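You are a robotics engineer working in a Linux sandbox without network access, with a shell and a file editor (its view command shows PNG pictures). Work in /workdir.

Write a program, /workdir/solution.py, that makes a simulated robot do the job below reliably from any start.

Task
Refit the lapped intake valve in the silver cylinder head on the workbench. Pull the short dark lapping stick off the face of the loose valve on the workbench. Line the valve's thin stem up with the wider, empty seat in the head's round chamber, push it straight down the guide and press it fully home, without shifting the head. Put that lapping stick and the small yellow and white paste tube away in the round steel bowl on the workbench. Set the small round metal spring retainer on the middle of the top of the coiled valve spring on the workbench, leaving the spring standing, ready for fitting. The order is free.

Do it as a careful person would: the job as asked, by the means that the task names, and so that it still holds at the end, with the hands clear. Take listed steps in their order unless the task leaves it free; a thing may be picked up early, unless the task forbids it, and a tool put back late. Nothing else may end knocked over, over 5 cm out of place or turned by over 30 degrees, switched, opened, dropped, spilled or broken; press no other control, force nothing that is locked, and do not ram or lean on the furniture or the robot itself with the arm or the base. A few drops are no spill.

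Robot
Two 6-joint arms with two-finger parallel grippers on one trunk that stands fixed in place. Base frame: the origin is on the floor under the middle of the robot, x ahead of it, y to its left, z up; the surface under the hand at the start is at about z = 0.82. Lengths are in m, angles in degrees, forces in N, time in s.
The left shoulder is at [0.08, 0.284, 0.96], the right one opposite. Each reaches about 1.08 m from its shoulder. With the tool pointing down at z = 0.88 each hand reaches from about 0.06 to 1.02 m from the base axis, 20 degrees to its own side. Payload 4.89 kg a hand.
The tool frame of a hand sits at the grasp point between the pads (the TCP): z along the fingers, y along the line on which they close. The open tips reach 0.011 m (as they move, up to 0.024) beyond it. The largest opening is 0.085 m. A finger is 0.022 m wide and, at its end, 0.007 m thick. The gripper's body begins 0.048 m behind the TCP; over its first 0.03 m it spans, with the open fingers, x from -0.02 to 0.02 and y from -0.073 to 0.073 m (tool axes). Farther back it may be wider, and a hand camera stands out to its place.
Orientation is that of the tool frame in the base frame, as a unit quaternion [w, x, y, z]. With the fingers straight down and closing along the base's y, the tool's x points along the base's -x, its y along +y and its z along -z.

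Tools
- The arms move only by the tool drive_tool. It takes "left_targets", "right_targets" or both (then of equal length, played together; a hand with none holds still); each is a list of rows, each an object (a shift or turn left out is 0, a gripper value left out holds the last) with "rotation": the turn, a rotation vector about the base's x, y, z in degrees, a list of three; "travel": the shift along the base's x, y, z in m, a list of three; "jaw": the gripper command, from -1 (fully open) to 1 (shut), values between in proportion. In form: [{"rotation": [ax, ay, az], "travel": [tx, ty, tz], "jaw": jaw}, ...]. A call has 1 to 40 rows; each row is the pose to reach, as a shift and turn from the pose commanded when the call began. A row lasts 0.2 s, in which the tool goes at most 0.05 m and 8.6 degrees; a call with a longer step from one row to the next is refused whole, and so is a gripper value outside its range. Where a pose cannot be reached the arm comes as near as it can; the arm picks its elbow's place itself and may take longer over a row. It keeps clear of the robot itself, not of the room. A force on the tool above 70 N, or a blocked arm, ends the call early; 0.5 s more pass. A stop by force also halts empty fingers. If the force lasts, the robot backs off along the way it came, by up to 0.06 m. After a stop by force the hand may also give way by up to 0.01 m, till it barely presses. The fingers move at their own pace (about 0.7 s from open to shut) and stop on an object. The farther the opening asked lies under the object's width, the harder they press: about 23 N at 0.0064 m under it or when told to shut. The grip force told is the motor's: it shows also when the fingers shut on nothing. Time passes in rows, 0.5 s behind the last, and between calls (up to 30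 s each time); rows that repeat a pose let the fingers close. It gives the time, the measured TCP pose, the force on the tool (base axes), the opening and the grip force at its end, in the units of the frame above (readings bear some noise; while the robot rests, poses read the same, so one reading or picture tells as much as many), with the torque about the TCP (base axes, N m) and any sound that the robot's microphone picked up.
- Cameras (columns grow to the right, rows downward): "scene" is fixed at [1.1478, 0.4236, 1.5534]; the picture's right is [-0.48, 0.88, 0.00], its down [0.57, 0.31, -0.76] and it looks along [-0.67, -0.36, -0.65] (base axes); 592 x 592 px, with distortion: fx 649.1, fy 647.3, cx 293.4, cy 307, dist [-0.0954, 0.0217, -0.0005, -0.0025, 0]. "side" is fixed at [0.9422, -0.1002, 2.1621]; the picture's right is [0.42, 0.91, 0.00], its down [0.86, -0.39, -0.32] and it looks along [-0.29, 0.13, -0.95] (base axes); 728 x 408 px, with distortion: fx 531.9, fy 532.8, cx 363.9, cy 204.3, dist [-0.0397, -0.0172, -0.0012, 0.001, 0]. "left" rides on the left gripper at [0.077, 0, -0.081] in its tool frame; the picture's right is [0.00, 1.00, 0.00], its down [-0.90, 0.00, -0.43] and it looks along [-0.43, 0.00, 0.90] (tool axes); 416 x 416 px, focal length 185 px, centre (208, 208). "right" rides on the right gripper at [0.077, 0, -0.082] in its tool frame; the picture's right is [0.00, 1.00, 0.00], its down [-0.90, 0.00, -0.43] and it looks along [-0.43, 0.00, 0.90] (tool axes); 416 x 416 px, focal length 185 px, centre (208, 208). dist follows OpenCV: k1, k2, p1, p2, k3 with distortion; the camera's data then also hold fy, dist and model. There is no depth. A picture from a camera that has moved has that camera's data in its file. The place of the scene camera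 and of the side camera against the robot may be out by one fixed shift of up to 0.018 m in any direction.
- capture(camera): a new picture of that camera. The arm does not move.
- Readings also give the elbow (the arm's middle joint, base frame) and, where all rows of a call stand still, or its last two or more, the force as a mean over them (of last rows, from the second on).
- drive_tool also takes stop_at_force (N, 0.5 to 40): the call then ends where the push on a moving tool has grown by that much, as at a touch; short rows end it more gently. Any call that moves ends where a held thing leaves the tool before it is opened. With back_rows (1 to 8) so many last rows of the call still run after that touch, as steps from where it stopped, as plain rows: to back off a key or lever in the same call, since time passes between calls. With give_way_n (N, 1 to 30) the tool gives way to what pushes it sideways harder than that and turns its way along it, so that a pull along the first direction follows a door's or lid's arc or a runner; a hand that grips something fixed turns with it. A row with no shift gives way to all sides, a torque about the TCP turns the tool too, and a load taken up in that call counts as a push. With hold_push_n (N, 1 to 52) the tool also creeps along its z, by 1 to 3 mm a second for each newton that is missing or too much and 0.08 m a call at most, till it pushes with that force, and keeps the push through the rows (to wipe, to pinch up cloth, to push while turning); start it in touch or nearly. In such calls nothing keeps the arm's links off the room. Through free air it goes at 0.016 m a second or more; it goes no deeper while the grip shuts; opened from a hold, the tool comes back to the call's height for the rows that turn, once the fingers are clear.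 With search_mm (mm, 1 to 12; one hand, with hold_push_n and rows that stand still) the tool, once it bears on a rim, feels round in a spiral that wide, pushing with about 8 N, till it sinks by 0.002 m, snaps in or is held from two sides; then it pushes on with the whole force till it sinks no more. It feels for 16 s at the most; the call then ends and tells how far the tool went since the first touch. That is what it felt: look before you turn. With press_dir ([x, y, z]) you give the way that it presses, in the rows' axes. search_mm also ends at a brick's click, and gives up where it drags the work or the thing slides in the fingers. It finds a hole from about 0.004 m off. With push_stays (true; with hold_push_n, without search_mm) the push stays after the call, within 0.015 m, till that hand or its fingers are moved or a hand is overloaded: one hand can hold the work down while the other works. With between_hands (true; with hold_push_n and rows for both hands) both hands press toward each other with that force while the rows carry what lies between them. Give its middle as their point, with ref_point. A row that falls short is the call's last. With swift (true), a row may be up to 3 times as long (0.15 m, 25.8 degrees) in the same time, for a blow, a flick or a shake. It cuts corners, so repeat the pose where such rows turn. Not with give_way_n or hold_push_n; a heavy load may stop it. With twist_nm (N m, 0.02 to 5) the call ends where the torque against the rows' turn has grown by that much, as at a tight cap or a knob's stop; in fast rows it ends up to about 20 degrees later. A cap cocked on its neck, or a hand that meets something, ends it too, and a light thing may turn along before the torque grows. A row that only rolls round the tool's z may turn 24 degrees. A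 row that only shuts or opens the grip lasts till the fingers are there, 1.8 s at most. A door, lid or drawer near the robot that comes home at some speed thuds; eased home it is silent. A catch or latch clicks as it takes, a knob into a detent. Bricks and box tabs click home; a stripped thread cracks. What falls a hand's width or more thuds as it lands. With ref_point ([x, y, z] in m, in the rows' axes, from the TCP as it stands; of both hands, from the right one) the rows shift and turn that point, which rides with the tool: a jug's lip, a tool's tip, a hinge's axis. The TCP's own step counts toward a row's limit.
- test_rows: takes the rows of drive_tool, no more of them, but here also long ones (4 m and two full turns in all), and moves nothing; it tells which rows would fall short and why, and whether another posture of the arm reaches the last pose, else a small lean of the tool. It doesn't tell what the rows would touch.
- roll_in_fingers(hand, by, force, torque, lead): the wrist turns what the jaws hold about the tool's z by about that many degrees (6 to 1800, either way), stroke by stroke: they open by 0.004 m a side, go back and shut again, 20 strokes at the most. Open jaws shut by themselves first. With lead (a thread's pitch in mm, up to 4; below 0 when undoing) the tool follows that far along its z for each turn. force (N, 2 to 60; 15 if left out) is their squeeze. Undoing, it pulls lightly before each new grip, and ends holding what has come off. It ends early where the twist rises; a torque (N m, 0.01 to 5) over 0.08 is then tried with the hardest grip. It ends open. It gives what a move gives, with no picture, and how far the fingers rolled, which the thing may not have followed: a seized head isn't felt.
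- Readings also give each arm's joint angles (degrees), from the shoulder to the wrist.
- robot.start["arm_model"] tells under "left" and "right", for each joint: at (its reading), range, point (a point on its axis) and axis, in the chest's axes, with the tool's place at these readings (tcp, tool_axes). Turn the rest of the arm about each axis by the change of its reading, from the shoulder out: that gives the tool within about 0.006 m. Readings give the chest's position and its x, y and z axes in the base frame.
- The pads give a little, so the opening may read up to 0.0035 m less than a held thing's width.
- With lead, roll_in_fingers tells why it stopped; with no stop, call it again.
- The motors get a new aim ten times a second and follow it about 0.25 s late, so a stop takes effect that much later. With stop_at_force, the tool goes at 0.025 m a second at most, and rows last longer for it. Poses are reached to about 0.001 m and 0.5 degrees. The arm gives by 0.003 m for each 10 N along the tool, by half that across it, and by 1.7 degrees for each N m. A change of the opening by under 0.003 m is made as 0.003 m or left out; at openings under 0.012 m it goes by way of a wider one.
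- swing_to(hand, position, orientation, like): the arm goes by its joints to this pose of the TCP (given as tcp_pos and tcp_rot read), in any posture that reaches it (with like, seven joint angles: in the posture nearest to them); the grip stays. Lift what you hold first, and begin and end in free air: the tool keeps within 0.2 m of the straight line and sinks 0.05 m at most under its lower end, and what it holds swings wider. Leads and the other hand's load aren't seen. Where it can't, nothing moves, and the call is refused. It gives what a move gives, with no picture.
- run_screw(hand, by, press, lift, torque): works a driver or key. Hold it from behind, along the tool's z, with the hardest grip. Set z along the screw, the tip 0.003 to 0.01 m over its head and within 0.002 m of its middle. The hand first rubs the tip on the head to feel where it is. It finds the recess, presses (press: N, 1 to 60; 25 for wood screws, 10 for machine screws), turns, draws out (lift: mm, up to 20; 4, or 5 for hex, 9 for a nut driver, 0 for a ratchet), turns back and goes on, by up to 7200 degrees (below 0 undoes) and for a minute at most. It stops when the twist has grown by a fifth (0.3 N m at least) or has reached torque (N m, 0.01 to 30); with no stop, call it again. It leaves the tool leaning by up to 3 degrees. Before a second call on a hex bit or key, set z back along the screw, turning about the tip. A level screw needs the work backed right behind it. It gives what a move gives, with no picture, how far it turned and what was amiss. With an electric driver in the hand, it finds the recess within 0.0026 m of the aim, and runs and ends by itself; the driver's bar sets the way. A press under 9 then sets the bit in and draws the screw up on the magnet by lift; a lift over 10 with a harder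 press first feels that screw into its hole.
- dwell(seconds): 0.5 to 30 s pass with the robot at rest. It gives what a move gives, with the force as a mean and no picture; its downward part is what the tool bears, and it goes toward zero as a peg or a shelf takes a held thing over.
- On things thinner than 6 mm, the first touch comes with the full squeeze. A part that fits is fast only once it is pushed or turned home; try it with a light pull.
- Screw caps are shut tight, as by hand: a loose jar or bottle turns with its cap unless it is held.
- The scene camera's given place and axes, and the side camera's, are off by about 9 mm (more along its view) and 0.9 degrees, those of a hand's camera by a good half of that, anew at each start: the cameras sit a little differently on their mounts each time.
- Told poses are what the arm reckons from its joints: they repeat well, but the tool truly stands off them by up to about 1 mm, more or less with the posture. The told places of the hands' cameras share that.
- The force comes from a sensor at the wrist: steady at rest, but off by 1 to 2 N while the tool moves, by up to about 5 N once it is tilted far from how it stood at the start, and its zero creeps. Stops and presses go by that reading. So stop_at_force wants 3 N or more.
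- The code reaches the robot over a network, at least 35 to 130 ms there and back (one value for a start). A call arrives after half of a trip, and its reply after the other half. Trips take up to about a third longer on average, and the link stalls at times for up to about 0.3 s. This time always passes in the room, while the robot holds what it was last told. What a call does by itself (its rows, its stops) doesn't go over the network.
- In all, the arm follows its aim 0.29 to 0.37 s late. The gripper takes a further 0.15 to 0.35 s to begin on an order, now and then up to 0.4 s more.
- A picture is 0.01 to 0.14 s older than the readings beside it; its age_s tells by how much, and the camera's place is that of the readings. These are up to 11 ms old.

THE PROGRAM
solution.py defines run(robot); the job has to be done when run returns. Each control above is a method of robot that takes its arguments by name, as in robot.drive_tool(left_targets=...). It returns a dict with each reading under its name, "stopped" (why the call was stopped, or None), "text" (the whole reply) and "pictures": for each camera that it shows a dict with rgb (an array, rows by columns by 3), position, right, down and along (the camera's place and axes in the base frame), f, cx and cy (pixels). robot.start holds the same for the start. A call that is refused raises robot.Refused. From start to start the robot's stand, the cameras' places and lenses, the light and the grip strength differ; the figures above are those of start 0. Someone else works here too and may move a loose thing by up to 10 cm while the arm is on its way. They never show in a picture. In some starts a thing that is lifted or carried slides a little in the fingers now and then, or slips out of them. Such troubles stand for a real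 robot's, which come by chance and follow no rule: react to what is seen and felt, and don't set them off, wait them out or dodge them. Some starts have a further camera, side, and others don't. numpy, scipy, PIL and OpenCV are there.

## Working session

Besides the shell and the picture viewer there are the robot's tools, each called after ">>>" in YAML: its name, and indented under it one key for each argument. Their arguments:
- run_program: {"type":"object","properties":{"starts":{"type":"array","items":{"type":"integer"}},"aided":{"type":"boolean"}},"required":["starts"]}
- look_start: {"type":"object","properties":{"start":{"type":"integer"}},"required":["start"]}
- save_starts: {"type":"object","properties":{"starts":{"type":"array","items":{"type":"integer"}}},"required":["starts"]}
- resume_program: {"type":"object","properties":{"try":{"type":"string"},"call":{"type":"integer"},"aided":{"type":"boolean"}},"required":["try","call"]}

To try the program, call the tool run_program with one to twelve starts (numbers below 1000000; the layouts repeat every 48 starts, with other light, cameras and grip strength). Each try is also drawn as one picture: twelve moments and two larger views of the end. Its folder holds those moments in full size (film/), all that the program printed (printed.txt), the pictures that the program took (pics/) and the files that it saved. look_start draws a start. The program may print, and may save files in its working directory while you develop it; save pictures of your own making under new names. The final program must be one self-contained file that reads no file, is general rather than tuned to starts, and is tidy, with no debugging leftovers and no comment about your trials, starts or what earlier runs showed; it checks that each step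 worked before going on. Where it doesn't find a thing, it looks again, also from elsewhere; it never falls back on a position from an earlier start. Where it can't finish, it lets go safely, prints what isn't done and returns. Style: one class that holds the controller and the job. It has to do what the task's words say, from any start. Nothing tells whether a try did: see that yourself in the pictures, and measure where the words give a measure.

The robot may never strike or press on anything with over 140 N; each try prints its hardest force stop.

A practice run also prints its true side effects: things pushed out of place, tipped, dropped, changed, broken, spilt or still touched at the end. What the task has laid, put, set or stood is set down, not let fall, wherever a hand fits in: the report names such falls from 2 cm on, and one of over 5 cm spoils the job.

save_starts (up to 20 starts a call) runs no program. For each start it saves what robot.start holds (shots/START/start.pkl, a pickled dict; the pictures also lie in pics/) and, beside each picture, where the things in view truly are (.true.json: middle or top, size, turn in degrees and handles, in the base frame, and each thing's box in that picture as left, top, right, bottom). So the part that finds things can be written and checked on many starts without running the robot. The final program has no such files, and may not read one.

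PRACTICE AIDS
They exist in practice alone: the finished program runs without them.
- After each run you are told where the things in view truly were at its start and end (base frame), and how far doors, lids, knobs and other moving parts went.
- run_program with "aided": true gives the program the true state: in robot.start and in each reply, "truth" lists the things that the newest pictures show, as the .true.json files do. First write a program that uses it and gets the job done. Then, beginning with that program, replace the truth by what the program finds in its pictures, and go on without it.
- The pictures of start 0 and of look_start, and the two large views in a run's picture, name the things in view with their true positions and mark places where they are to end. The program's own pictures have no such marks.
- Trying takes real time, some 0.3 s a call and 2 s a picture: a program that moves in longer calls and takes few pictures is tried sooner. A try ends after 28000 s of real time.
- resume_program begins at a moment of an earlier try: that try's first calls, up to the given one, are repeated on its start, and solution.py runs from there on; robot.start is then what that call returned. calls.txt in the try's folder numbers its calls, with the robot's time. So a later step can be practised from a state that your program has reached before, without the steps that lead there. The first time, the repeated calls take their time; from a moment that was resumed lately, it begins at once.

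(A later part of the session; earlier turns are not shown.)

```bash
cd /workdir; cat > summ.py <<'E'
import json,glob,pickle,sys,os
import numpy as np
seen={}
for s in sorted(int(x) for x in os.listdir('shots')):
    T={}
    for f in glob.glob(f'shots/{s}/pics/*.true.json'):
        for t in json.load(open(f))['things']: T[t['name']]=t
    d=pickle.load(open(f'shots/{s}/start.pkl','rb'))
    key=tuple((n,tuple(T[n]['centre']),T[n]['yaw']) if n in T else None for n in ['intake valve','steel wash bowl','valve paste tube','spring retainer','valve spring','cylinder head'])
    seen.setdefault(key,[]).append(s)
    p=d['pictures']
    print(s,len(p),p['scene']['position'],p['scene']['rgb'].shape[:2],p['scene']['f'],p['left']['rgb'].shape[:2],p['left']['f'],p['right']['f'],d['chest position'])
for k,v in seen.items(): print(v,[x[1:] if x else None for x in k])
E
python3 summ.py
```

```text
0 4 [1.1478 0.4236 1.5534] (592, 592) 649.1 (416, 416) 185.1 185.1 [0.0, -0.0001, 0.9601]
1 4 [1.2694 0.1569 1.416 ] (592, 592) 668.4 (416, 416) 185.1 185.1 [0.0001, 0.0, 0.9599]
2 4 [1.2631 0.0994 1.4801] (592, 592) 695.5 (416, 416) 185.1 185.1 [-0.0001, -0.0, 0.9601]
3 4 [ 0.959  -0.5672  1.4833] (592, 592) 519.5 (416, 416) 185.1 185.1 [-0.0001, -0.0, 0.9602]
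4 4 [1.1024 0.6188 1.8104] (592, 592) 741.1 (416, 416) 185.1 185.1 [-0.0, 0.0, 0.9601]
5 4 [ 1.0362 -0.3583  1.6295] (592, 592) 602.7 (416, 416) 185.1 185.1 [-0.0, 0.0, 0.96]
6 4 [1.0324 0.4927 1.5555] (592, 592) 605.4 (416, 416) 185.1 185.1 [-0.0001, 0.0, 0.9599]
7 4 [1.2427 0.0177 1.5236] (592, 592) 633.7 (416, 416) 185.1 185.1 [0.0001, 0.0001, 0.9602]
8 4 [0.8221 0.605  1.5564] (592, 592) 548.2 (416, 416) 185.1 185.1 [0.0, 0.0, 0.9601]
9 4 [1.059  0.4996 1.5601] (592, 592) 682.8 (416, 416) 185.1 185.1 [-0.0001, 0.0, 0.96]
10 4 [ 0.9177 -0.5367  1.6025] (592, 592) 533.1 (416, 416) 185.1 185.1 [-0.0001, 0.0, 0.9599]
11 4 [0.1796 0.5723 1.4173] (592, 592) 585.6 (416, 416) 185.1 185.1 [-0.0, -0.0001, 0.9601]
12 4 [0.976  0.5588 1.5765] (592, 592) 590.0 (416, 416) 185.1 185.1 [-0.0, -0.0, 0.96]
13 4 [ 1.0679 -0.1138  1.6801] (592, 592) 585.9 (416, 416) 185.1 185.1 [0.0001, -0.0, 0.96]
14 4 [ 1.2203 -0.1453  1.5378] (592, 592) 633.7 (416, 416) 185.1 185.1 [0.0001, 0.0001, 0.9599]
15 4 [ 1.079  -0.1915  1.6953] (592, 592) 523.7 (416, 416) 185.1 185.1 [-0.0001, 0.0001, 0.9599]
16 4 [0.7657 0.5101 1.5676] (592, 592) 504.5 (416, 416) 185.1 185.1 [-0.0, -0.0, 0.96]
17 4 [0.9339 0.5217 1.5409] (592, 592) 547.0 (416, 416) 185.1 185.1 [-0.0001, -0.0001, 0.9602]
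18 4 [1.3489 0.0448 1.4396] (592, 592) 616.4 (416, 416) 185.1 185.1 [-0.0, 0.0002, 0.9601]
19 4 [0.7804 0.6211 1.4203] (592, 592) 511.2 (416, 416) 185.1 185.1 [-0.0001, 0.0, 0.9601]
20 4 [1.2361 0.2607 1.4463] (592, 592) 741.1 (416, 416) 185.1 185.1 [-0.0, 0.0002, 0.96]
21 4 [1.072  0.4051 1.5833] (592, 592) 658.7 (416, 416) 185.1 185.1 [0.0, 0.0, 0.9599]
22 4 [ 1.2214 -0.2325  1.5166] (592, 592) 632.9 (416, 416) 185.1 185.1 [-0.0001, -0.0001, 0.9599]
23 4 [ 0.9913 -0.5243  1.5389] (592, 592) 534.5 (416, 416) 185.1 185.1 [-0.0001, -0.0, 0.9601]
24 4 [1.0452 0.3625 1.6306] (592, 592) 658.4 (416, 416) 185.1 185.1 [-0.0001, -0.0, 0.96]
25 4 [1.2899 0.0426 1.4299] (592, 592) 698.2 (416, 416) 185.1 185.1 [-0.0, -0.0, 0.9601]
26 4 [ 1.03   -0.3684  1.6305] (592, 592) 597.8 (416, 416) 185.1 185.1 [-0.0001, -0.0002, 0.9601]
27 4 [ 1.2104 -0.0119  1.6139] (592, 592) 606.0 (416, 416) 185.1 185.1 [-0.0001, 0.0001, 0.9597]
28 4 [1.1136 0.2573 1.5859] (592, 592) 662.8 (416, 416) 185.1 185.1 [0.0001, 0.0, 0.9599]
29 4 [ 1.2097 -0.3441  1.461 ] (592, 592) 664.1 (416, 416) 185.1 185.1 [-0.0002, -0.0, 0.9599]
30 4 [ 0.9574 -0.6828  1.4071] (592, 592) 528.9 (416, 416) 185.1 185.1 [0.0001, 0.0001, 0.96]
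31 4 [ 0.9114 -0.5688  1.5493] (592, 592) 515.4 (416, 416) 185.1 185.1 [0.0001, -0.0001, 0.96]
32 4 [1.0785 0.3022 1.5836] (592, 592) 648.4 (416, 416) 185.1 185.1 [0.0003, -0.0, 0.96]
33 4 [1.0182 0.2201 1.6802] (592, 592) 610.5 (416, 416) 185.1 185.1 [0.0001, -0.0, 0.9602]
34 4 [ 1.4818 -0.5471  1.5791] (592, 592) 741.1 (416, 416) 185.1 185.1 [-0.0, 0.0, 0.96]
35 4 [0.8442 0.6084 1.4843] (592, 592) 529.6 (416, 416) 185.1 185.1 [-0.0, -0.0001, 0.9599]
36 4 [1.1019 0.3895 1.5251] (592, 592) 657.0 (416, 416) 185.1 185.1 [-0.0, -0.0, 0.96]
37 4 [1.0923 0.4505 1.47  ] (592, 592) 588.5 (416, 416) 185.1 185.1 [-0.0001, -0.0, 0.9601]
38 4 [ 0.8089 -0.5319  1.6322] (592, 592) 642.4 (416, 416) 185.1 185.1 [-0.0001, -0.0, 0.9601]
39 4 [ 1.1185 -0.1989  1.628 ] (592, 592) 594.4 (416, 416) 185.1 185.1 [-0.0, -0.0001, 0.96]
[0, 3, 6, 9, 12, 15, 18, 21, 24, 27] [((0.585, 0.1, 0.835), -136.0), ((0.83, 0.06, 0.85), -90.0), ((0.529, -0.22, 0.829), 10.0), ((0.43, 0.24, 0.823), -90.0), ((0.55, 0.28, 0.838), -90.0), ((0.615, -0.069, 0.865), 15.0)]
[1, 4, 7, 10, 13, 16, 19, 22, 25, 28, 30, 32] [((0.585, 0.0, 0.835), -136.0), ((0.83, -0.04, 0.85), -90.0), ((0.529, -0.32, 0.829), 10.0), ((0.43, 0.14, 0.823), -90.0), ((0.55, 0.18, 0.838), -90.0), ((0.615, -0.169, 0.865), 15.0)]
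[2, 5, 8, 11, 14, 17, 20, 23, 26, 29, 31, 33, 34, 35, 36, 37, 38, 39] [((0.585, 0.05, 0.835), -136.0), ((0.83, 0.01, 0.85), -90.0), ((0.529, -0.27, 0.829), 10.0), ((0.43, 0.19, 0.823), -90.0), ((0.55, 0.23, 0.838), -90.0), ((0.615, -0.119, 0.865), 15.0)]
```

```bash
cd /workdir; python3 -c "
import pickle,cv2,numpy as np
d=pickle.load(open('shots/0/start.pkl','rb'))
im=d['pictures']['scene']['rgb'][260:440,100:440]
im=cv2.resize(im,None,fx=4,fy=4,interpolation=cv2.INTER_CUBIC)
cv2.imwrite('pics/a.png',im[...,::-1])
"
```

```text
(no output)
```

View /workdir/pics/a.png

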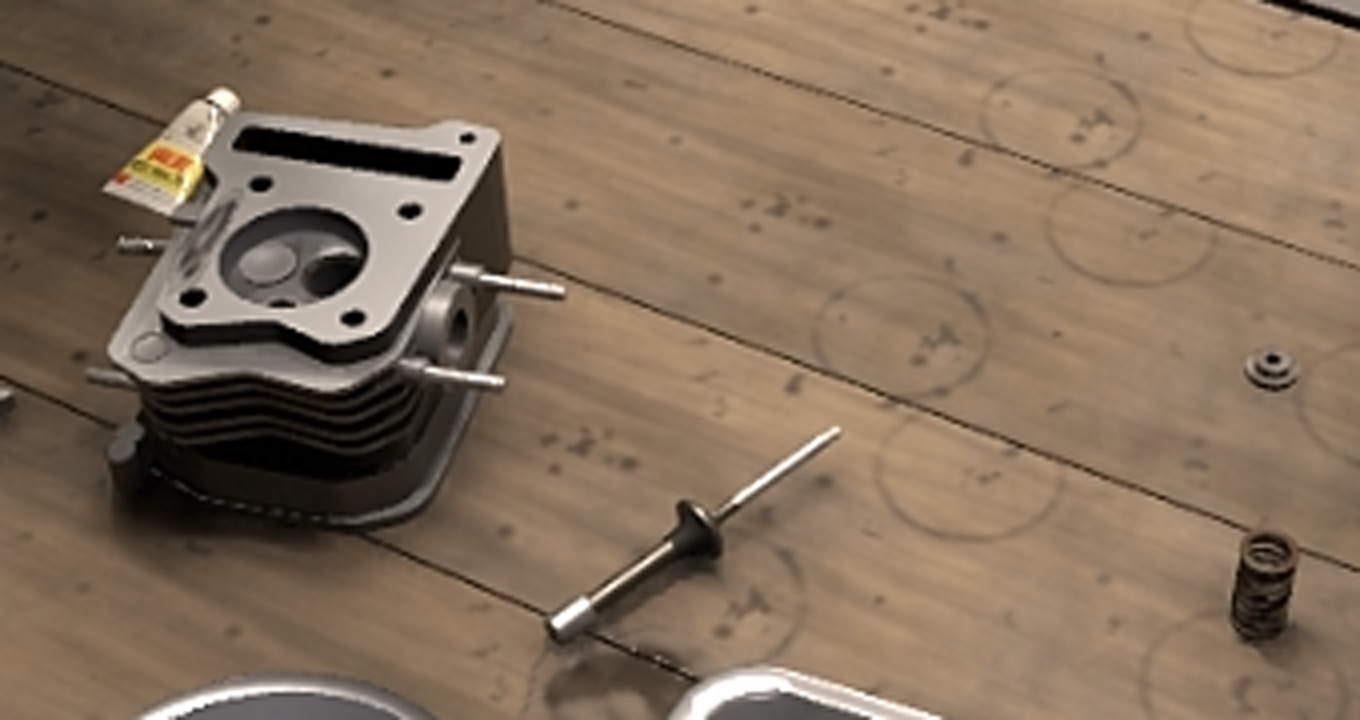

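>>> save_starts:
  starts: [40,41,42,43,44,45,46,47,1000,1001,1002,1003,50001,50002,777777,777778,900003,900004,123456,654321]

```text
shots/40: start.pkl, pics/000_scene.true.json, pics/000_right.true.json, pics/000_left.true.json, pics/000_side.true.json
shots/41: start.pkl, pics/000_scene.true.json, pics/000_right.true.json, pics/000_left.true.json, pics/000_side.true.json
shots/42: start.pkl, pics/000_scene.true.json, pics/000_right.true.json, pics/000_left.true.json, pics/000_side.true.json
shots/43: start.pkl, pics/000_scene.true.json, pics/000_right.true.json, pics/000_left.true.json, pics/000_side.true.json
shots/44: start.pkl, pics/000_scene.true.json, pics/000_right.true.json, pics/000_left.true.json, pics/000_side.true.json
shots/45: start.pkl, pics/000_scene.true.json, pics/000_right.true.json, pics/000_left.true.json, pics/000_side.true.json
shots/46: start.pkl, pics/000_scene.true.json, pics/000_right.true.json, pics/000_left.true.json, pics/000_side.true.json
shots/47: start.pkl, pics/000_scene.true.json, pics/000_right.true.json, pics/000_left.true.json, pics/000_side.true.json
shots/1000: start.pkl, pics/000_scene.true.json, pics/000_right.true.json, pics/000_left.true.json, pics/000_side.true.json
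shots/1001: start.pkl, pics/000_scene.true.json, pics/000_right.true.json, pics/000_left.true.json, pics/000_side.true.json
shots/1002: start.pkl, pics/000_scene.true.json, pics/000_right.true.json, pics/000_left.true.json, pics/000_side.true.json
shots/1003: start.pkl, pics/000_scene.true.json, pics/000_right.true.json, pics/000_left.true.json, pics/000_side.true.json
shots/50001: start.pkl, pics/000_scene.true.json, pics/000_right.true.json, pics/000_left.true.json, pics/000_side.true.json
shots/50002: start.pkl, pics/000_scene.true.json, pics/000_right.true.json, pics/000_left.true.json, pics/000_side.true.json
shots/777777: start.pkl, pics/000_scene.true.json, pics/000_right.true.json, pics/000_left.true.json, pics/000_side.true.json
shots/777778: start.pkl, pics/000_scene.true.json, pics/000_right.true.json, pics/000_left.true.json, pics/000_side.true.json
shots/900003: start.pkl, pics/000_scene.true.json, pics/000_right.true.json, pics/000_left.true.json, pics/000_side.true.json
shots/900004: start.pkl, pics/000_scene.true.json, pics/000_right.true.json, pics/000_left.true.json, pics/000_side.true.json
shots/123456: start.pkl, pics/000_scene.true.json, pics/000_right.true.json, pics/000_left.true.json, pics/000_side.true.json
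shots/654321: start.pkl, pics/000_scene.true.json, pics/000_right.true.json, pics/000_left.true.json, pics/000_side.true.json
```

```bash
cd /workdir; python3 summ.py | tail -24 | cut -c1-400; python3 -c "
import pickle,cv2,numpy as np
rows=[]
for r in range(4):
    row=[]
    for c in range(5):
        s=r*5+c+1
        d=pickle.load(open(f'shots/{s}/start.pkl','rb'))
        row.append(cv2.resize(d['pictures']['scene']['rgb'],(330,330),interpolation=cv2.INTER_AREA))
    rows.append(np.hstack(row))
cv2.imwrite('pics/a.png',np.vstack(rows)[...,::-1])
"
```

```text
39 4 [ 1.1185 -0.1989  1.628 ] (592, 592) 594.4 (416, 416) 185.1 185.1 [-0.0, -0.0001, 0.96]
40 4 [0.9776 0.2944 1.6737] (592, 592) 653.0 (416, 416) 185.1 185.1 [-0.0001, 0.0001, 0.96]
41 4 [ 1.142  -0.1942  1.6402] (592, 592) 564.6 (416, 416) 185.1 185.1 [0.0001, 0.0002, 0.96]
42 4 [1.2107 0.2563 1.5235] (592, 592) 681.4 (416, 416) 185.1 185.1 [0.0, 0.0001, 0.9601]
43 4 [1.3111 0.0048 1.4227] (592, 592) 710.2 (416, 416) 185.1 185.1 [0.0002, 0.0, 0.9601]
44 4 [1.0903 0.3318 1.5912] (592, 592) 664.3 (416, 416) 185.1 185.1 [-0.0, -0.0001, 0.9599]
45 4 [1.1491 0.3392 1.5051] (592, 592) 667.3 (416, 416) 185.1 185.1 [0.0002, 0.0, 0.9598]
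46 4 [ 1.1091 -0.1509  1.6586] (592, 592) 593.4 (416, 416) 185.1 185.1 [-0.0, -0.0, 0.9601]
47 4 [0.8773 0.4241 1.6632] (592, 592) 646.4 (416, 416) 185.1 185.1 [-0.0, -0.0, 0.96]
1000 4 [1.2864 0.1811 1.4301] (592, 592) 695.6 (416, 416) 185.1 185.1 [-0.0001, -0.0001, 0.9599]
1001 4 [0.8931 0.4421 1.6546] (592, 592) 656.2 (416, 416) 185.1 185.1 [0.0001, -0.0002, 0.9599]
1002 4 [0.8831 0.4568 1.6219] (592, 592) 551.3 (416, 416) 185.1 185.1 [-0.0001, 0.0, 0.96]
1003 4 [1.1881 0.2757 1.5021] (592, 592) 718.9 (416, 416) 185.1 185.1 [0.0001, -0.0001, 0.9601]
50001 4 [1.2792 0.0419 1.4682] (592, 592) 696.2 (416, 416) 185.1 185.1 [0.0, -0.0, 0.9599]
50002 4 [1.1635 0.1893 1.5724] (592, 592) 677.1 (416, 416) 185.1 185.1 [-0.0, -0.0, 0.96]
123456 4 [ 1.0362 -0.4409  1.5533] (592, 592) 549.2 (416, 416) 185.1 185.1 [-0.0, -0.0001, 0.9599]
654321 4 [0.9726 0.3178 1.6648] (592, 592) 653.3 (416, 416) 185.1 185.1 [-0.0001, -0.0002, 0.9599]
777777 4 [0.8574 0.4824 1.6575] (592, 592) 566.4 (416, 416) 185.1 185.1 [-0.0002, -0.0002, 0.9599]
777778 4 [ 1.2552 -0.2876  1.4611] (592, 592) 583.9 (416, 416) 185.1 185.1 [-0.0002, -0.0001, 0.9599]
900003 4 [1.2137 0.0653 1.6132] (592, 592) 600.8 (416, 416) 185.1 185.1 [0.0, 0.0001, 0.9601]
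900004 4 [1.2404 0.     1.5201] (592, 592) 636.2 (416, 416) 185.1 185.1 [0.0001, 0.0, 0.9599]
[0, 3, 6, 9, 12, 15, 18, 21, 24, 27, 123456, 900003] [((0.585, 0.1, 0.835), -136.0), ((0.83, 0.06, 0.85), -90.0), ((0.529, -0.22, 0.829), 10.0), ((0.43, 0.24, 0.823), -90.0), ((0.55, 0.28, 0.838), -90.0), ((0.615, -0.069, 0.865), 15.0)]
[1, 4, 7, 10, 13, 16, 19, 22, 25, 28, 30, 32, 900004] [((0.585, 0.0, 0.835), -136.0), ((0.83, -0.04, 0.85), -90.0), ((0.529, -0.32, 0.829), 10.0), ((0.43, 0.14, 0.823), -90.0), ((0.55, 0.18, 0.838), -90.0), ((0.615, -0.169, 0.865), 15.0)]
[2, 5, 8, 11, 14, 17, 20, 23, 26, 29, 31, 33, 34, 35, 36, 37, 38, 39, 40, 41, 42, 43, 44, 45, 46, 47, 1000, 1001, 1002, 1003, 50001, 50002, 654321, 777777, 777778] [((0.585, 0.05, 0.835), -136.0), ((0.83, 0.01, 0.85), -90.0), ((0.529, -0.27, 0.829), 10.0), ((0.43, 0.19, 0.823), -90.0), ((0.55, 0.23, 0.838), -90.0), ((0.615, -0.119, 0.865), 15.0)]
```

View /workdir/pics/a.png

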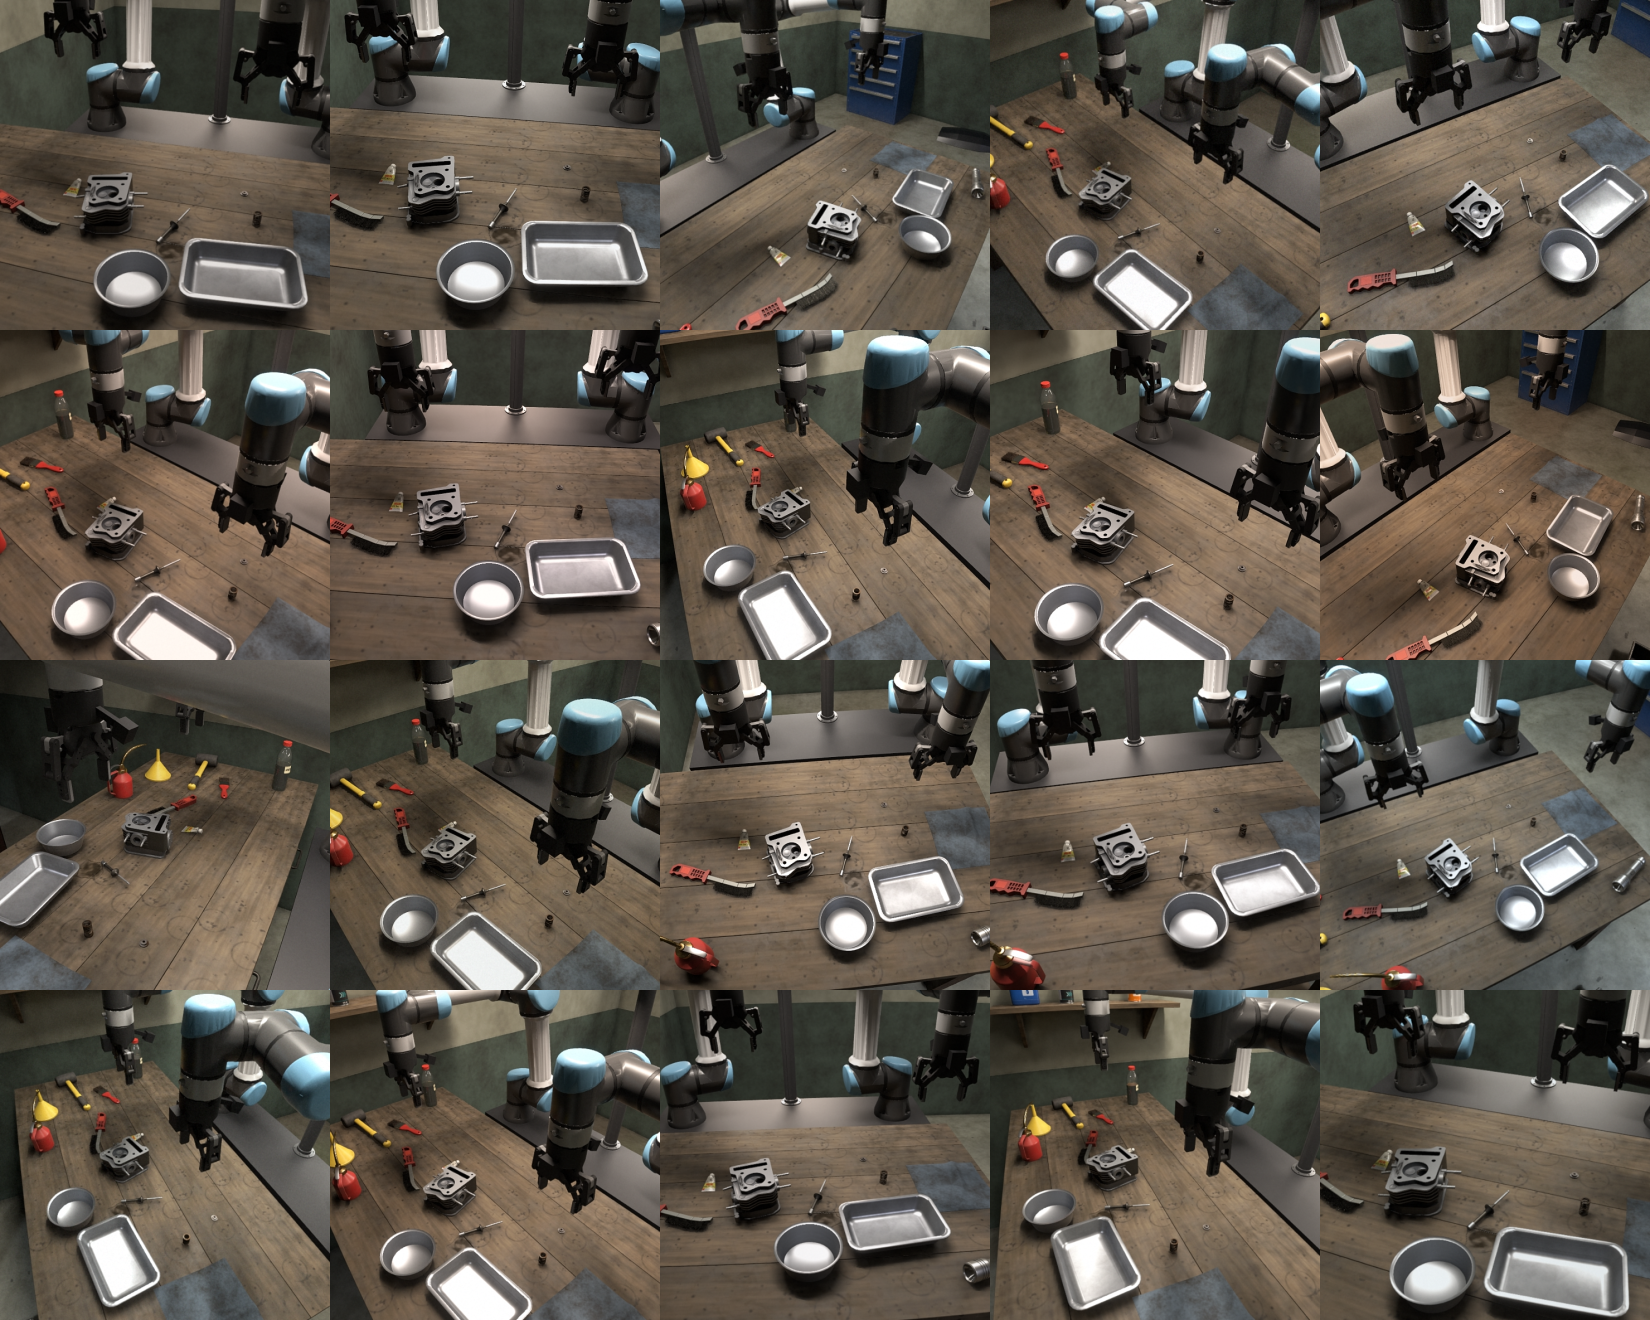

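```bash
mkdir -p /workdir/dev; cd /workdir; cat > dev/base.py <<'E'
import numpy as np, pickle, time, cv2
from scipy.spatial.transform import Rotation as Rot
def q2R(q): return Rot.from_quat([q[1],q[2],q[3],q[0]]).as_matrix()
def R2q(R):
    q=Rot.from_matrix(R).as_quat(); return [float(q[3]),float(q[0]),float(q[1]),float(q[2])]
DOWN=np.diag([-1.,1.,-1.])
def rz(a): return Rot.from_euler('z',a,degrees=True).as_matrix()
def ry(a): return Rot.from_euler('y',a,degrees=True).as_matrix()
def rx(a): return Rot.from_euler('x',a,degrees=True).as_matrix()
class X:
    def __init__(s,robot):
        s.r=robot; s.last=robot.start; s.n=0
        s.T={t['name']:t for t in s.things(robot.start)}
    def things(s,r):
        t=r.get('truth') or []
        if isinstance(t,dict): t=t.get('things',[])
        return t
    def pose(s,h): return np.array(s.last[h+'_tcp_pos']),q2R(s.last[h+'_tcp_rot'])
    def call(s,name,**k):
        t=time.time(); r=getattr(s.r,name)(**k)
        if 'left_tcp_pos' in r: s.last=r
        for t_ in s.things(r): s.T[t_['name']]=t_
        return r
    def rows(s,h,p,R,jaw,step,astep):
        p0,R0=s.pose(h); d=np.zeros(3) if p is None else np.array(p)-p0
        w=np.zeros(3) if R is None else Rot.from_matrix(R@R0.T).as_rotvec(degrees=True)
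        return d,w,max(1,int(np.ceil(np.linalg.norm(d)/step)),int(np.ceil(np.linalg.norm(w)/astep)))
    def go(s,h,p=None,R=None,jaw=None,step=0.04,astep=8,hold=1,**k):
        d,w,n=s.rows(h,p,R,jaw,step,astep); n=min(n,40-hold)
        rows=[]
        for i in list(range(1,n+1))+[n]*hold:
            row={'travel':(d*i/n).tolist(),'rotation':(w*i/n).tolist()}
            if jaw is not None: row['jaw']=float(jaw)
            rows.append(row)
        r=s.call('drive_tool',**{h+'_targets':rows},**k)
        p1,R1=s.pose(h)
        e=(p1-p)*1000 if p is not None else np.zeros(3)
        ea=Rot.from_matrix(R1@R.T).as_rotvec(degrees=True) if R is not None else np.zeros(3)
        print(f"t={r['t']} {h} at {p1} err {e.round(1)} {ea.round(1)} F {r[h+'_wrist_force']} w {r[h+'_width']} g {r[h+'_grasp_force']} stop {r['stopped']}")
        return r
    def rel(s,h,d,**k): return s.go(h,s.pose(h)[0]+np.array(d),**k)
    def jaw(s,h,w):
        j=float(np.clip(1-2*w/0.085,-1,1))
        r=s.call('drive_tool',**{h+'_targets':[{'jaw':j}]})
        print(f"t={r['t']} {h} jaw {w} -> w {r[h+'_width']} g {r[h+'_grasp_force']} F {r[h+'_wrist_force']} stop {r['stopped']}")
        return r
    def snap(s,cam,name):
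        r=s.call('capture',camera=cam); pic=dict(r['pictures'][cam])
        pic['state']={k:v for k,v in s.last.items() if k not in('pictures','arm_model')}
        pic['truth']=dict(s.T); pic['cam']=cam
        pickle.dump(pic,open(f'{name}.pkl','wb')); return pic
    def tr(s,*names):
        for n in names:
            t=s.T[n]; print('   TRUE',n,t.get('centre'),t.get('yaw'),t.get('tilt'),t.get('foot_top_z'))
E
cat > dev/e1.py <<'E'
def run(robot):
    x=X(robot)
    print(type(robot.start.get('truth')), list(x.T))
    g=np.array([0.624,-0.058,0.902])
    r=x.go('right',[0.56,-0.06,1.02],DOWN)
    print(r['text'][:1500]); print(list(r.keys()), list(r.get('pictures',{})))
    r=robot.capture(camera='right'); print(list(r.keys())); print(r['text'][:1500])
    def camat(h,c,R,name):
        x.go(h,np.array(c)-R@np.array([0.077,0,-0.081]),R); x.snap(h,name)
    camat('right',g+[0,0,0.15],DOWN,'head_a')
    camat('right',g+[0,0,0.12],DOWN,'head_b')
    camat('right',g+[0,0,0.095],ry(-25)@DOWN,'head_c')
    camat('right',g+[0,0,0.13],ry(20)@DOWN,'head_d')
    camat('right',g+[-0.03,0,0.12],DOWN,'head_e')
    camat('right',g+[0,0.02,0.12],DOWN,'head_f')
    camat('right',[0.5,-0.22,1.05],DOWN,'tube_a')
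    camat('right',[0.5,-0.22,0.95],DOWN,'tube_b')
    x.go('right',[0.5,-0.3,1.1],DOWN)
    camat('left',[0.58,0.1,1.1],DOWN,'valve_a')
    camat('left',[0.6,0.095,0.95],rz(-21)@DOWN,'valve_b')
    camat('left',[0.6,0.095,1.05],DOWN,'valve_c')
    camat('left',[0.50,0.28,1.0],DOWN,'spring_a')
    camat('left',[0.55,0.28,0.95],DOWN,'spring_b')
    camat('left',[0.48,0.28,0.94],DOWN,'spring_c')
    camat('left',[0.43,0.24,0.94],DOWN,'ret_a')
    camat('left',[0.36,0.24,0.93],DOWN,'ret_b')
    for w in (0.06,0.04,0.025,0.012,0):
        x.jaw('left',w); x.snap('left',f'jaw_{int(w*1000)}')
E
cat dev/base.py dev/e1.py > solution.py
```

```text
(no output)
```

>>> run_program:
  starts: [0]
  aided: true

```text
start 0: the program ran to its end; ended at 39 s after 45 calls; force stops 0; side effects: spring retainer is still touched; picture: runs/004_start0/film.png
truly, at the start (base frame, m): intake valve middle [0.585, 0.1, 0.835], turned -136.0 degrees; intake valve guide top [0.624, -0.058, 0.834], turned 15.0 degrees; lapping stick middle [0.648, 0.076, 0.829], turned -136.0 degrees; steel wash bowl middle [0.83, 0.06, 0.85], turned -90.0 degrees; valve paste tube middle [0.529, -0.22, 0.829], turned 10.0 degrees; spring retainer middle [0.43, 0.24, 0.823], turned -90.0 degrees; valve spring middle [0.55, 0.28, 0.838], turned -90.0 degrees; exhaust valve middle [0.63, -0.083, 0.867], turned 15.0 degrees; cylinder head middle [0.615, -0.069, 0.865], turned 15.0 degrees; tube cap middle [0.499, -0.22, 0.83], turned 10.0 degrees; wire brush middle [0.658, -0.309, 0.828], turned -110.0 degrees; cotton rag middle [0.578, 0.476, 0.821], its own corners [[0.47, 0.583, 0.822], [0.471, 0.367, 0.822], [0.689, 0.368, 0.821], [0.685, 0.588, 0.822]], 98% lying open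; steel valve tray middle [0.75, 0.26, 0.842], turned -84.0 degrees
truly, at the end (base frame, m): intake valve middle [0.585, 0.1, 0.835], turned -136.0 degrees; lapping stick middle [0.648, 0.076, 0.829], turned -136.0 degrees; steel wash bowl middle [0.83, 0.06, 0.85], turned -90.0 degrees; valve paste tube middle [0.529, -0.22, 0.829], turned 10.0 degrees; spring retainer middle [0.43, 0.24, 0.823], turned -90.0 degrees; valve spring middle [0.55, 0.28, 0.838], turned -90.0 degrees; left workbench drawer middle [0.397, 0.167, 0.67], slid to 0.0 (shut 0.0, open 0.32); cotton rag middle [0.578, 0.476, 0.821], its own corners [[0.47, 0.583, 0.822], [0.471, 0.367, 0.822], [0.689, 0.368, 0.821], [0.685, 0.588, 0.822]], 98% lying open; tube cap middle [0.499, -0.22, 0.83], turned 10.0 degrees; wire brush middle [0.658, -0.309, 0.828], turned -110.0 degrees; steel valve tray middle [0.75, 0.26, 0.842], turned -84.0 degrees; exhaust valve middle [0.63, -0.083, 0.867], turned 15.0 degrees; cylinder head middle [0.615, -0.069, 0.865], turned 15.0 degrees; paint brush middle [0.55, -0.58, 0.827], turned -70.0 degrees; bottle cap middle [0.35, -0.7, 1.019], turned -90.0 degrees; oil can middle [0.87, -0.35, 0.913], turned 70.0 degrees
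truly, parts that move: left workbench drawer slides from 0 (shut) to 320 (open) mm: 0 at the start, 0 to 0 on the way, 0 at the end
out the tool's z of", 'chest position', 'chest axes', 'truth', 'pictures'] []
['stopped', 'text', 'taken', 'truth', 'pictures']
taken
t=3.7 right at [ 0.7012 -0.0582  0.9711] err [ 0.2 -0.2  0.1] [0.  0.1 0. ] F [-0.1, 0.4, 0.1] w 0.0853 g 0.0 stop None
t=4.9 right at [ 0.7008 -0.0585  0.9408] err [-0.2 -0.5 -0.2] [0. 0. 0.] F [0.1, 0.2, 0.4] w 0.0853 g 0.0 stop None
t=6.7 right at [ 0.7279 -0.0575  0.9563] err [-0.1  0.5  0.2] [-0.1 -0.2  0.1] F [0.4, -0.5, 0.6] w 0.0853 g 0.0 stop None
t=8.9 right at [ 0.669  -0.0581  0.9293] err [ 0.3 -0.1 -0.2] [ 0.1 -0.1 -0.4] F [-0.2, 0.1, -0.9] w 0.0853 g 0.1 stop None
t=10.4 right at [ 0.6704 -0.0581  0.9413] err [-0.6 -0.1  0.3] [0.  0.2 0.1] F [0.2, 0.0, -0.3] w 0.0853 g 0.1 stop None
t=11.6 right at [ 0.7014 -0.0378  0.9407] err [ 0.4  0.2 -0.3] [0.1 0.  0. ] F [-0.3, 0.1, 0.1] w 0.0853 g 0.0 stop None
t=13.8 right at [ 0.5769 -0.2201  0.969 ] err [-0.1 -0.1 -0. ] [-0.2 -0.1  0. ] F [0.1, 0.6, -0.5] w 0.0853 g 0.0 stop None
t=15.4 right at [ 0.577  -0.2202  0.869 ] err [ 0.  -0.2  0. ] [0.  0.1 0. ] F [-0.2, 0.4, 0.1] w 0.0853 g 0.2 stop None
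t=17.8 right at [ 0.5001 -0.3     1.1001] err [0.1 0.  0.1] [0.1 0.  0. ] F [-0.1, 0.2, -0.6] w 0.0853 g 0.1 stop None
t=20.5 left at [0.6569 0.1001 1.0187] err [-0.1  0.1 -0.3] [0. 0. 0.] F [-0.6, 0.9, 0.4] w 0.0853 g 0.1 stop None
t=22.2 left at [0.6722 0.0675 0.8693] err [0.3 0.1 0.3] [ 0.1 -0.   0.1] F [-0.6, 1.1, 0.4] w 0.0853 g 0.1 stop None
t=23.8 left at [0.6762 0.095  0.9687] err [-0.8  0.  -0.3] [0. 0. 0.] F [-0.4, 0.4, -0.3] w 0.0853 g 0.1 stop None
t=26.0 left at [0.5778 0.28   0.9193] err [0.8 0.  0.3] [-0.1  0.  -0.1] F [0.3, 0.6, 0.0] w 0.0853 g 0.1 stop None
t=27.4 left at [0.6264 0.2797 0.8684] err [-0.6 -0.3 -0.6] [-0.1  0.1 -0.1] F [-0.2, 1.1, -0.4] w 0.0853 g 0.1 stop None
t=28.8 left at [0.5576 0.2806 0.8601] err [0.6 0.6 1.1] [-0.1 -0.1 -0.1] F [0.1, 1.6, -0.1] w 0.0853 g 0.0 stop None
t=30.1 left at [0.5063 0.2401 0.8578] err [-0.7  0.1 -1.2] [-0.1  0.  -0.1] F [-0.7, 0.9, 0.0] w 0.0853 g 0.0 stop None
t=31.5 left at [0.4373 0.2396 0.8497] err [ 0.3 -0.4  0.7] [0.3 0.  0.3] F [-0.2, 1.1, -0.5] w 0.0853 g 0.1 stop None
t=33.3 left jaw 0.06 -> w 0.0605 g 0.0 F [-0.5, 1.0, -0.2] stop None
t=34.6 left jaw 0.04 -> w 0.0405 g 0.0 F [-0.3, 1.0, -0.1] stop None
t=36.0 left jaw 0.025 -> w 0.0251 g 0.1 F [0.0, 0.9, -0.5] stop None
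t=37.4 left jaw 0.012 -> w 0.0124 g 0.7 F [-0.7, 0.5, 0.6] stop None
t=38.8 left jaw 0 -> w 0.0 g 13.0 F [-1.2, 0.9, 3.6] stop None
```

```bash
cd /workdir; ls runs/004_start0 runs/004_start0/pics | head -70; head -c 3000 runs/004_start0/printed.txt; cat > dev/mont.py <<'E'
import sys,pickle,cv2,numpy as np
# usage: mont.py dir scale cols names...
d=sys.argv[1]; sc=float(sys.argv[2]); cols=int(sys.argv[3]); ims=[]
for n in sys.argv[4:]:
    crop=None
    if ':' in n: n,c=n.split(':'); crop=[int(v) for v in c.split(',')]
    im=pickle.load(open(f'{d}/{n}.pkl','rb'))['rgb'][...,::-1].copy()
    if crop: im=im[crop[1]:crop[3],crop[0]:crop[2]]
    im=cv2.resize(im,None,fx=sc,fy=sc,interpolation=cv2.INTER_CUBIC)
    cv2.putText(im,n,(5,15),0,0.5,(0,255,255),1); ims.append(im)
H=max(i.shape[0] for i in ims); W=max(i.shape[1] for i in ims)
ims=[cv2.copyMakeBorder(i,0,H-i.shape[0],0,W-i.shape[1],0) for i in ims]
while len(ims)%cols: ims.append(ims[0]*0)
cv2.imwrite('pics/a.png',np.vstack([np.hstack(ims[i:i+cols]) for i in range(0,len(ims),cols)]))
E
python3 dev/mont.py runs/004_start0 1.3 3 head_a head_b head_c head_d head_e head_f
```

```text
runs/004_start0:
calls.txt
film
film.png
head_a.pkl
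head_b.pkl
head_c.pkl
head_d.pkl
head_e.pkl
head_f.pkl
jaw_0.pkl
jaw_12.pkl
jaw_25.pkl
jaw_40.pkl
jaw_60.pkl
pics
printed.txt
ret_a.pkl
ret_b.pkl
solution.py
spring_a.pkl
spring_b.pkl
spring_c.pkl
tube_a.pkl
tube_b.pkl
valve_a.pkl
valve_b.pkl
valve_c.pkl

runs/004_start0/pics:
000_left.json
000_left.png
000_right.json
000_right.png
000_scene.json
000_scene.png
000_side.json
000_side.png
002_right.json
002_right.png
004_right.json
004_right.png
006_right.json
006_right.png
009_right.json
009_right.png
011_right.json
011_right.png
013_right.json
013_right.png
015_right.json
015_right.png
018_right.json
018_right.png
020_right.json
020_right.png
024_left.json
024_left.png
026_left.json
026_left.png
028_left.json
028_left.png
031_left.json
031_left.png
033_left.json
033_left.png
035_left.json
035_left.png
037_left.json
037_left.png
<class 'list'> ['intake valve', 'intake valve guide', 'lapping stick', 'steel wash bowl', 'valve paste tube', 'spring retainer', 'valve spring', 'exhaust valve', 'cylinder head', 'tube cap', 'wire brush', 'cotton rag', 'steel valve tray']
t=2.0 right at [ 0.5599 -0.0599  1.0198] err [-0.1  0.1 -0.2] [0. 0. 0.] F [-0.1, 0.1, 0.2] w 0.0853 g 0.0 stop None
t: 2.0
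left_tcp_pos: [0.5271, 0.3541, 1.197]
left_tcp_rot: [0.001, 0.0, 1.0, 0.0]
left_wrist_force: [-0.9, 1.1, 0.3]
left_ft_torque: [-0.16, -0.12, 0.0]
left_width: 0.0853
left_grasp_force: 0.1
left_joint angles: [-8.5, -4.9, 0.0, 86.7, 82.0, 90.0, -8.5]
left_elbow: [0.0248, 0.4079, 1.383]
right_tcp_pos: [0.5599, -0.0599, 1.0198]
right_tcp_rot: [0.0, 0.0, 1.0, 0.0]
right_wrist_force: [-0.1, 0.1, 0.2]
right_ft_torque: [-0.02, -0.01, 0.0]
right_width: 0.0853
right_grasp_force: 0.0
right_joint angles: [23.2, 16.9, 0.0, 88.6, 105.5, 90.0, 23.2]
right_elbow: [0.1712, -0.365, 1.3669]
right joints allow a turn about the tool's z of: [150.0, -190.0]
chest position: [0.0, -0.0001, 0.9601]
chest axes: [[1.0, 0.0001, 0.0001], [-0.0001, 1.0, 0.0], [-0.0001, 0.0, 1.0]]
['stopped', 'text', 't', 'left_tcp_pos', 'left_tcp_rot', 'left_wrist_force', 'left_ft_torque', 'left_width', 'left_grasp_force', 'left_joint angles', 'left_elbow', 'right_tcp_pos', 'right_tcp_rot', 'right_wrist_force', 'right_ft_torque', 'right_width', 'right_grasp_force', 'right_joint angles', 'right_elbow', "right joints allow a turn about the tool's z of", 'chest position', 'chest axes', 'truth', 'pictures'] []
['stopped', 'text', 'taken', 'truth', 'pictures']
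taken
t=3.7 right at [ 0.7012 -0.0582  0.9711] err [ 0.2 -0.2  0.1] [0.  0.1 0. ] F [-0.1, 0.4, 0.1] w 0.0853 g 0.0 stop None
t=4.9 right at [ 0.7008 -0.0585  0.9408] err [-0.2 -0.5 -0.2] [0. 0. 0.] F [0.1, 0.2, 0.4] w 0.0853 g 0.0 stop None
t=6.7 right at [ 0.7279 -0.0575  0.9563] err [-0.1  0.5  0.2] [-0.1 -0.2  0.1] F [0.4, -0.5, 0.6] w 0.0853 g 0.0 stop None
t=8.9 right at [ 0.669  -0.0581  0.9293] err [ 0.3 -0.1 -0.2] [ 0.1 -0.1 -0.4] F [-0.2, 0.1, -0.9] w 0.0853 g 0.1 stop None
t=10.4 right at [ 0.6704 -0.0581  0.9413] err [-0.6 -0.1  0.3] [0.  0.2 0.1] F [0.2, 0.0, -0.3] w 0.0853 g 0.1 stop None
t=11.6 right at [ 0.7014 -0.0378  0.9407] err [ 0.4  0.2 -0.3] [0.1 0.  0. ] F [-0.3, 0.1, 0.1] w 0.0853 g 0.0 stop None
t=13.8 right at [ 0.5769 -0.2201  0.969 ] err [-0.1 -0.1 -0. ] [-0.2 -0.1  0. ] F [0.1, 0.6, -0.5] w 0.0853 g 0.0 stop None
t=15.4 right at [ 0.577  -0.2202  0.869 ] err [ 0.  -0.2  0. ] [0.  0.1 0. ] F [-0.2, 0.4, 0.1] w 0.0853 g 0.2 stop None
t=17.8 right at [ 0.5001 -0.3     1.1001] err [0.1 0.  0.1] [0.1 0.  0. ] F [-0.1, 0.2, -0.6] w 0.0853 g 0.1 stop None
t=20.5 left at [0.6569 0.1001 1.0187] err [-0.1  0.1 -0.3] [0. 0. 0.] F [-0.6, 0.9, 0.4] w 0.0853 g 0.1 stop None
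t=22.2 left at [0.6722 0.0675 0.8693] err [0.3 0.1 0.3] [ 0.1 -0.   0.1] F [-0.6, 1.1, 0.4] w 0.0853 g 0.1 stop None
t=23.8 left at [0.6762 0.095  0.9687] err [-0.8  0.  -0.3] [0. 0. 0.] F [-0.4, 0.4,
```

View /workdir/pics/a.png

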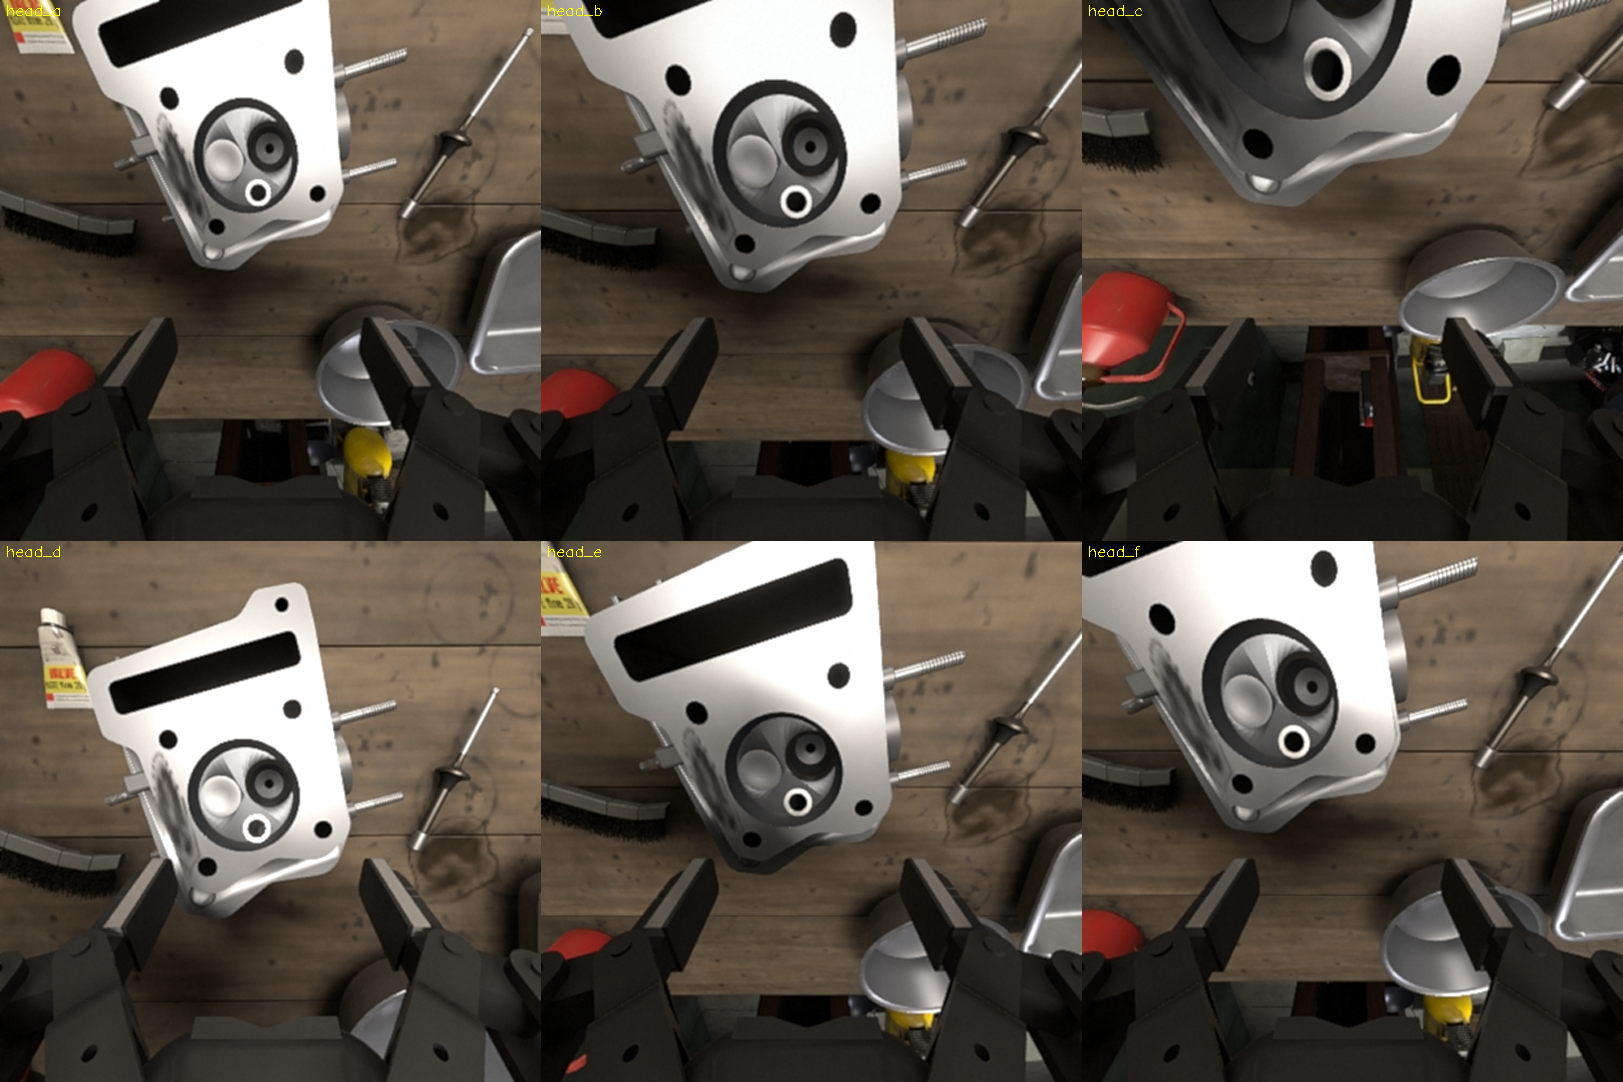

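```bash
cd /workdir; python3 dev/mont.py runs/004_start0 1.0 4 tube_a tube_b valve_a valve_b valve_c spring_a spring_b spring_c ret_a ret_b jaw_25 jaw_0; cp pics/a.png pics/b.png;  python3 dev/mont.py runs/004_start0 4 3 valve_b:150,0,270,250 spring_b:150,60,270,200 spring_c:150,150,270,290 ret_a:160,70,260,170 ret_b:160,170,260,270 head_b:130,50,250,190
```

```text
(no output)
```

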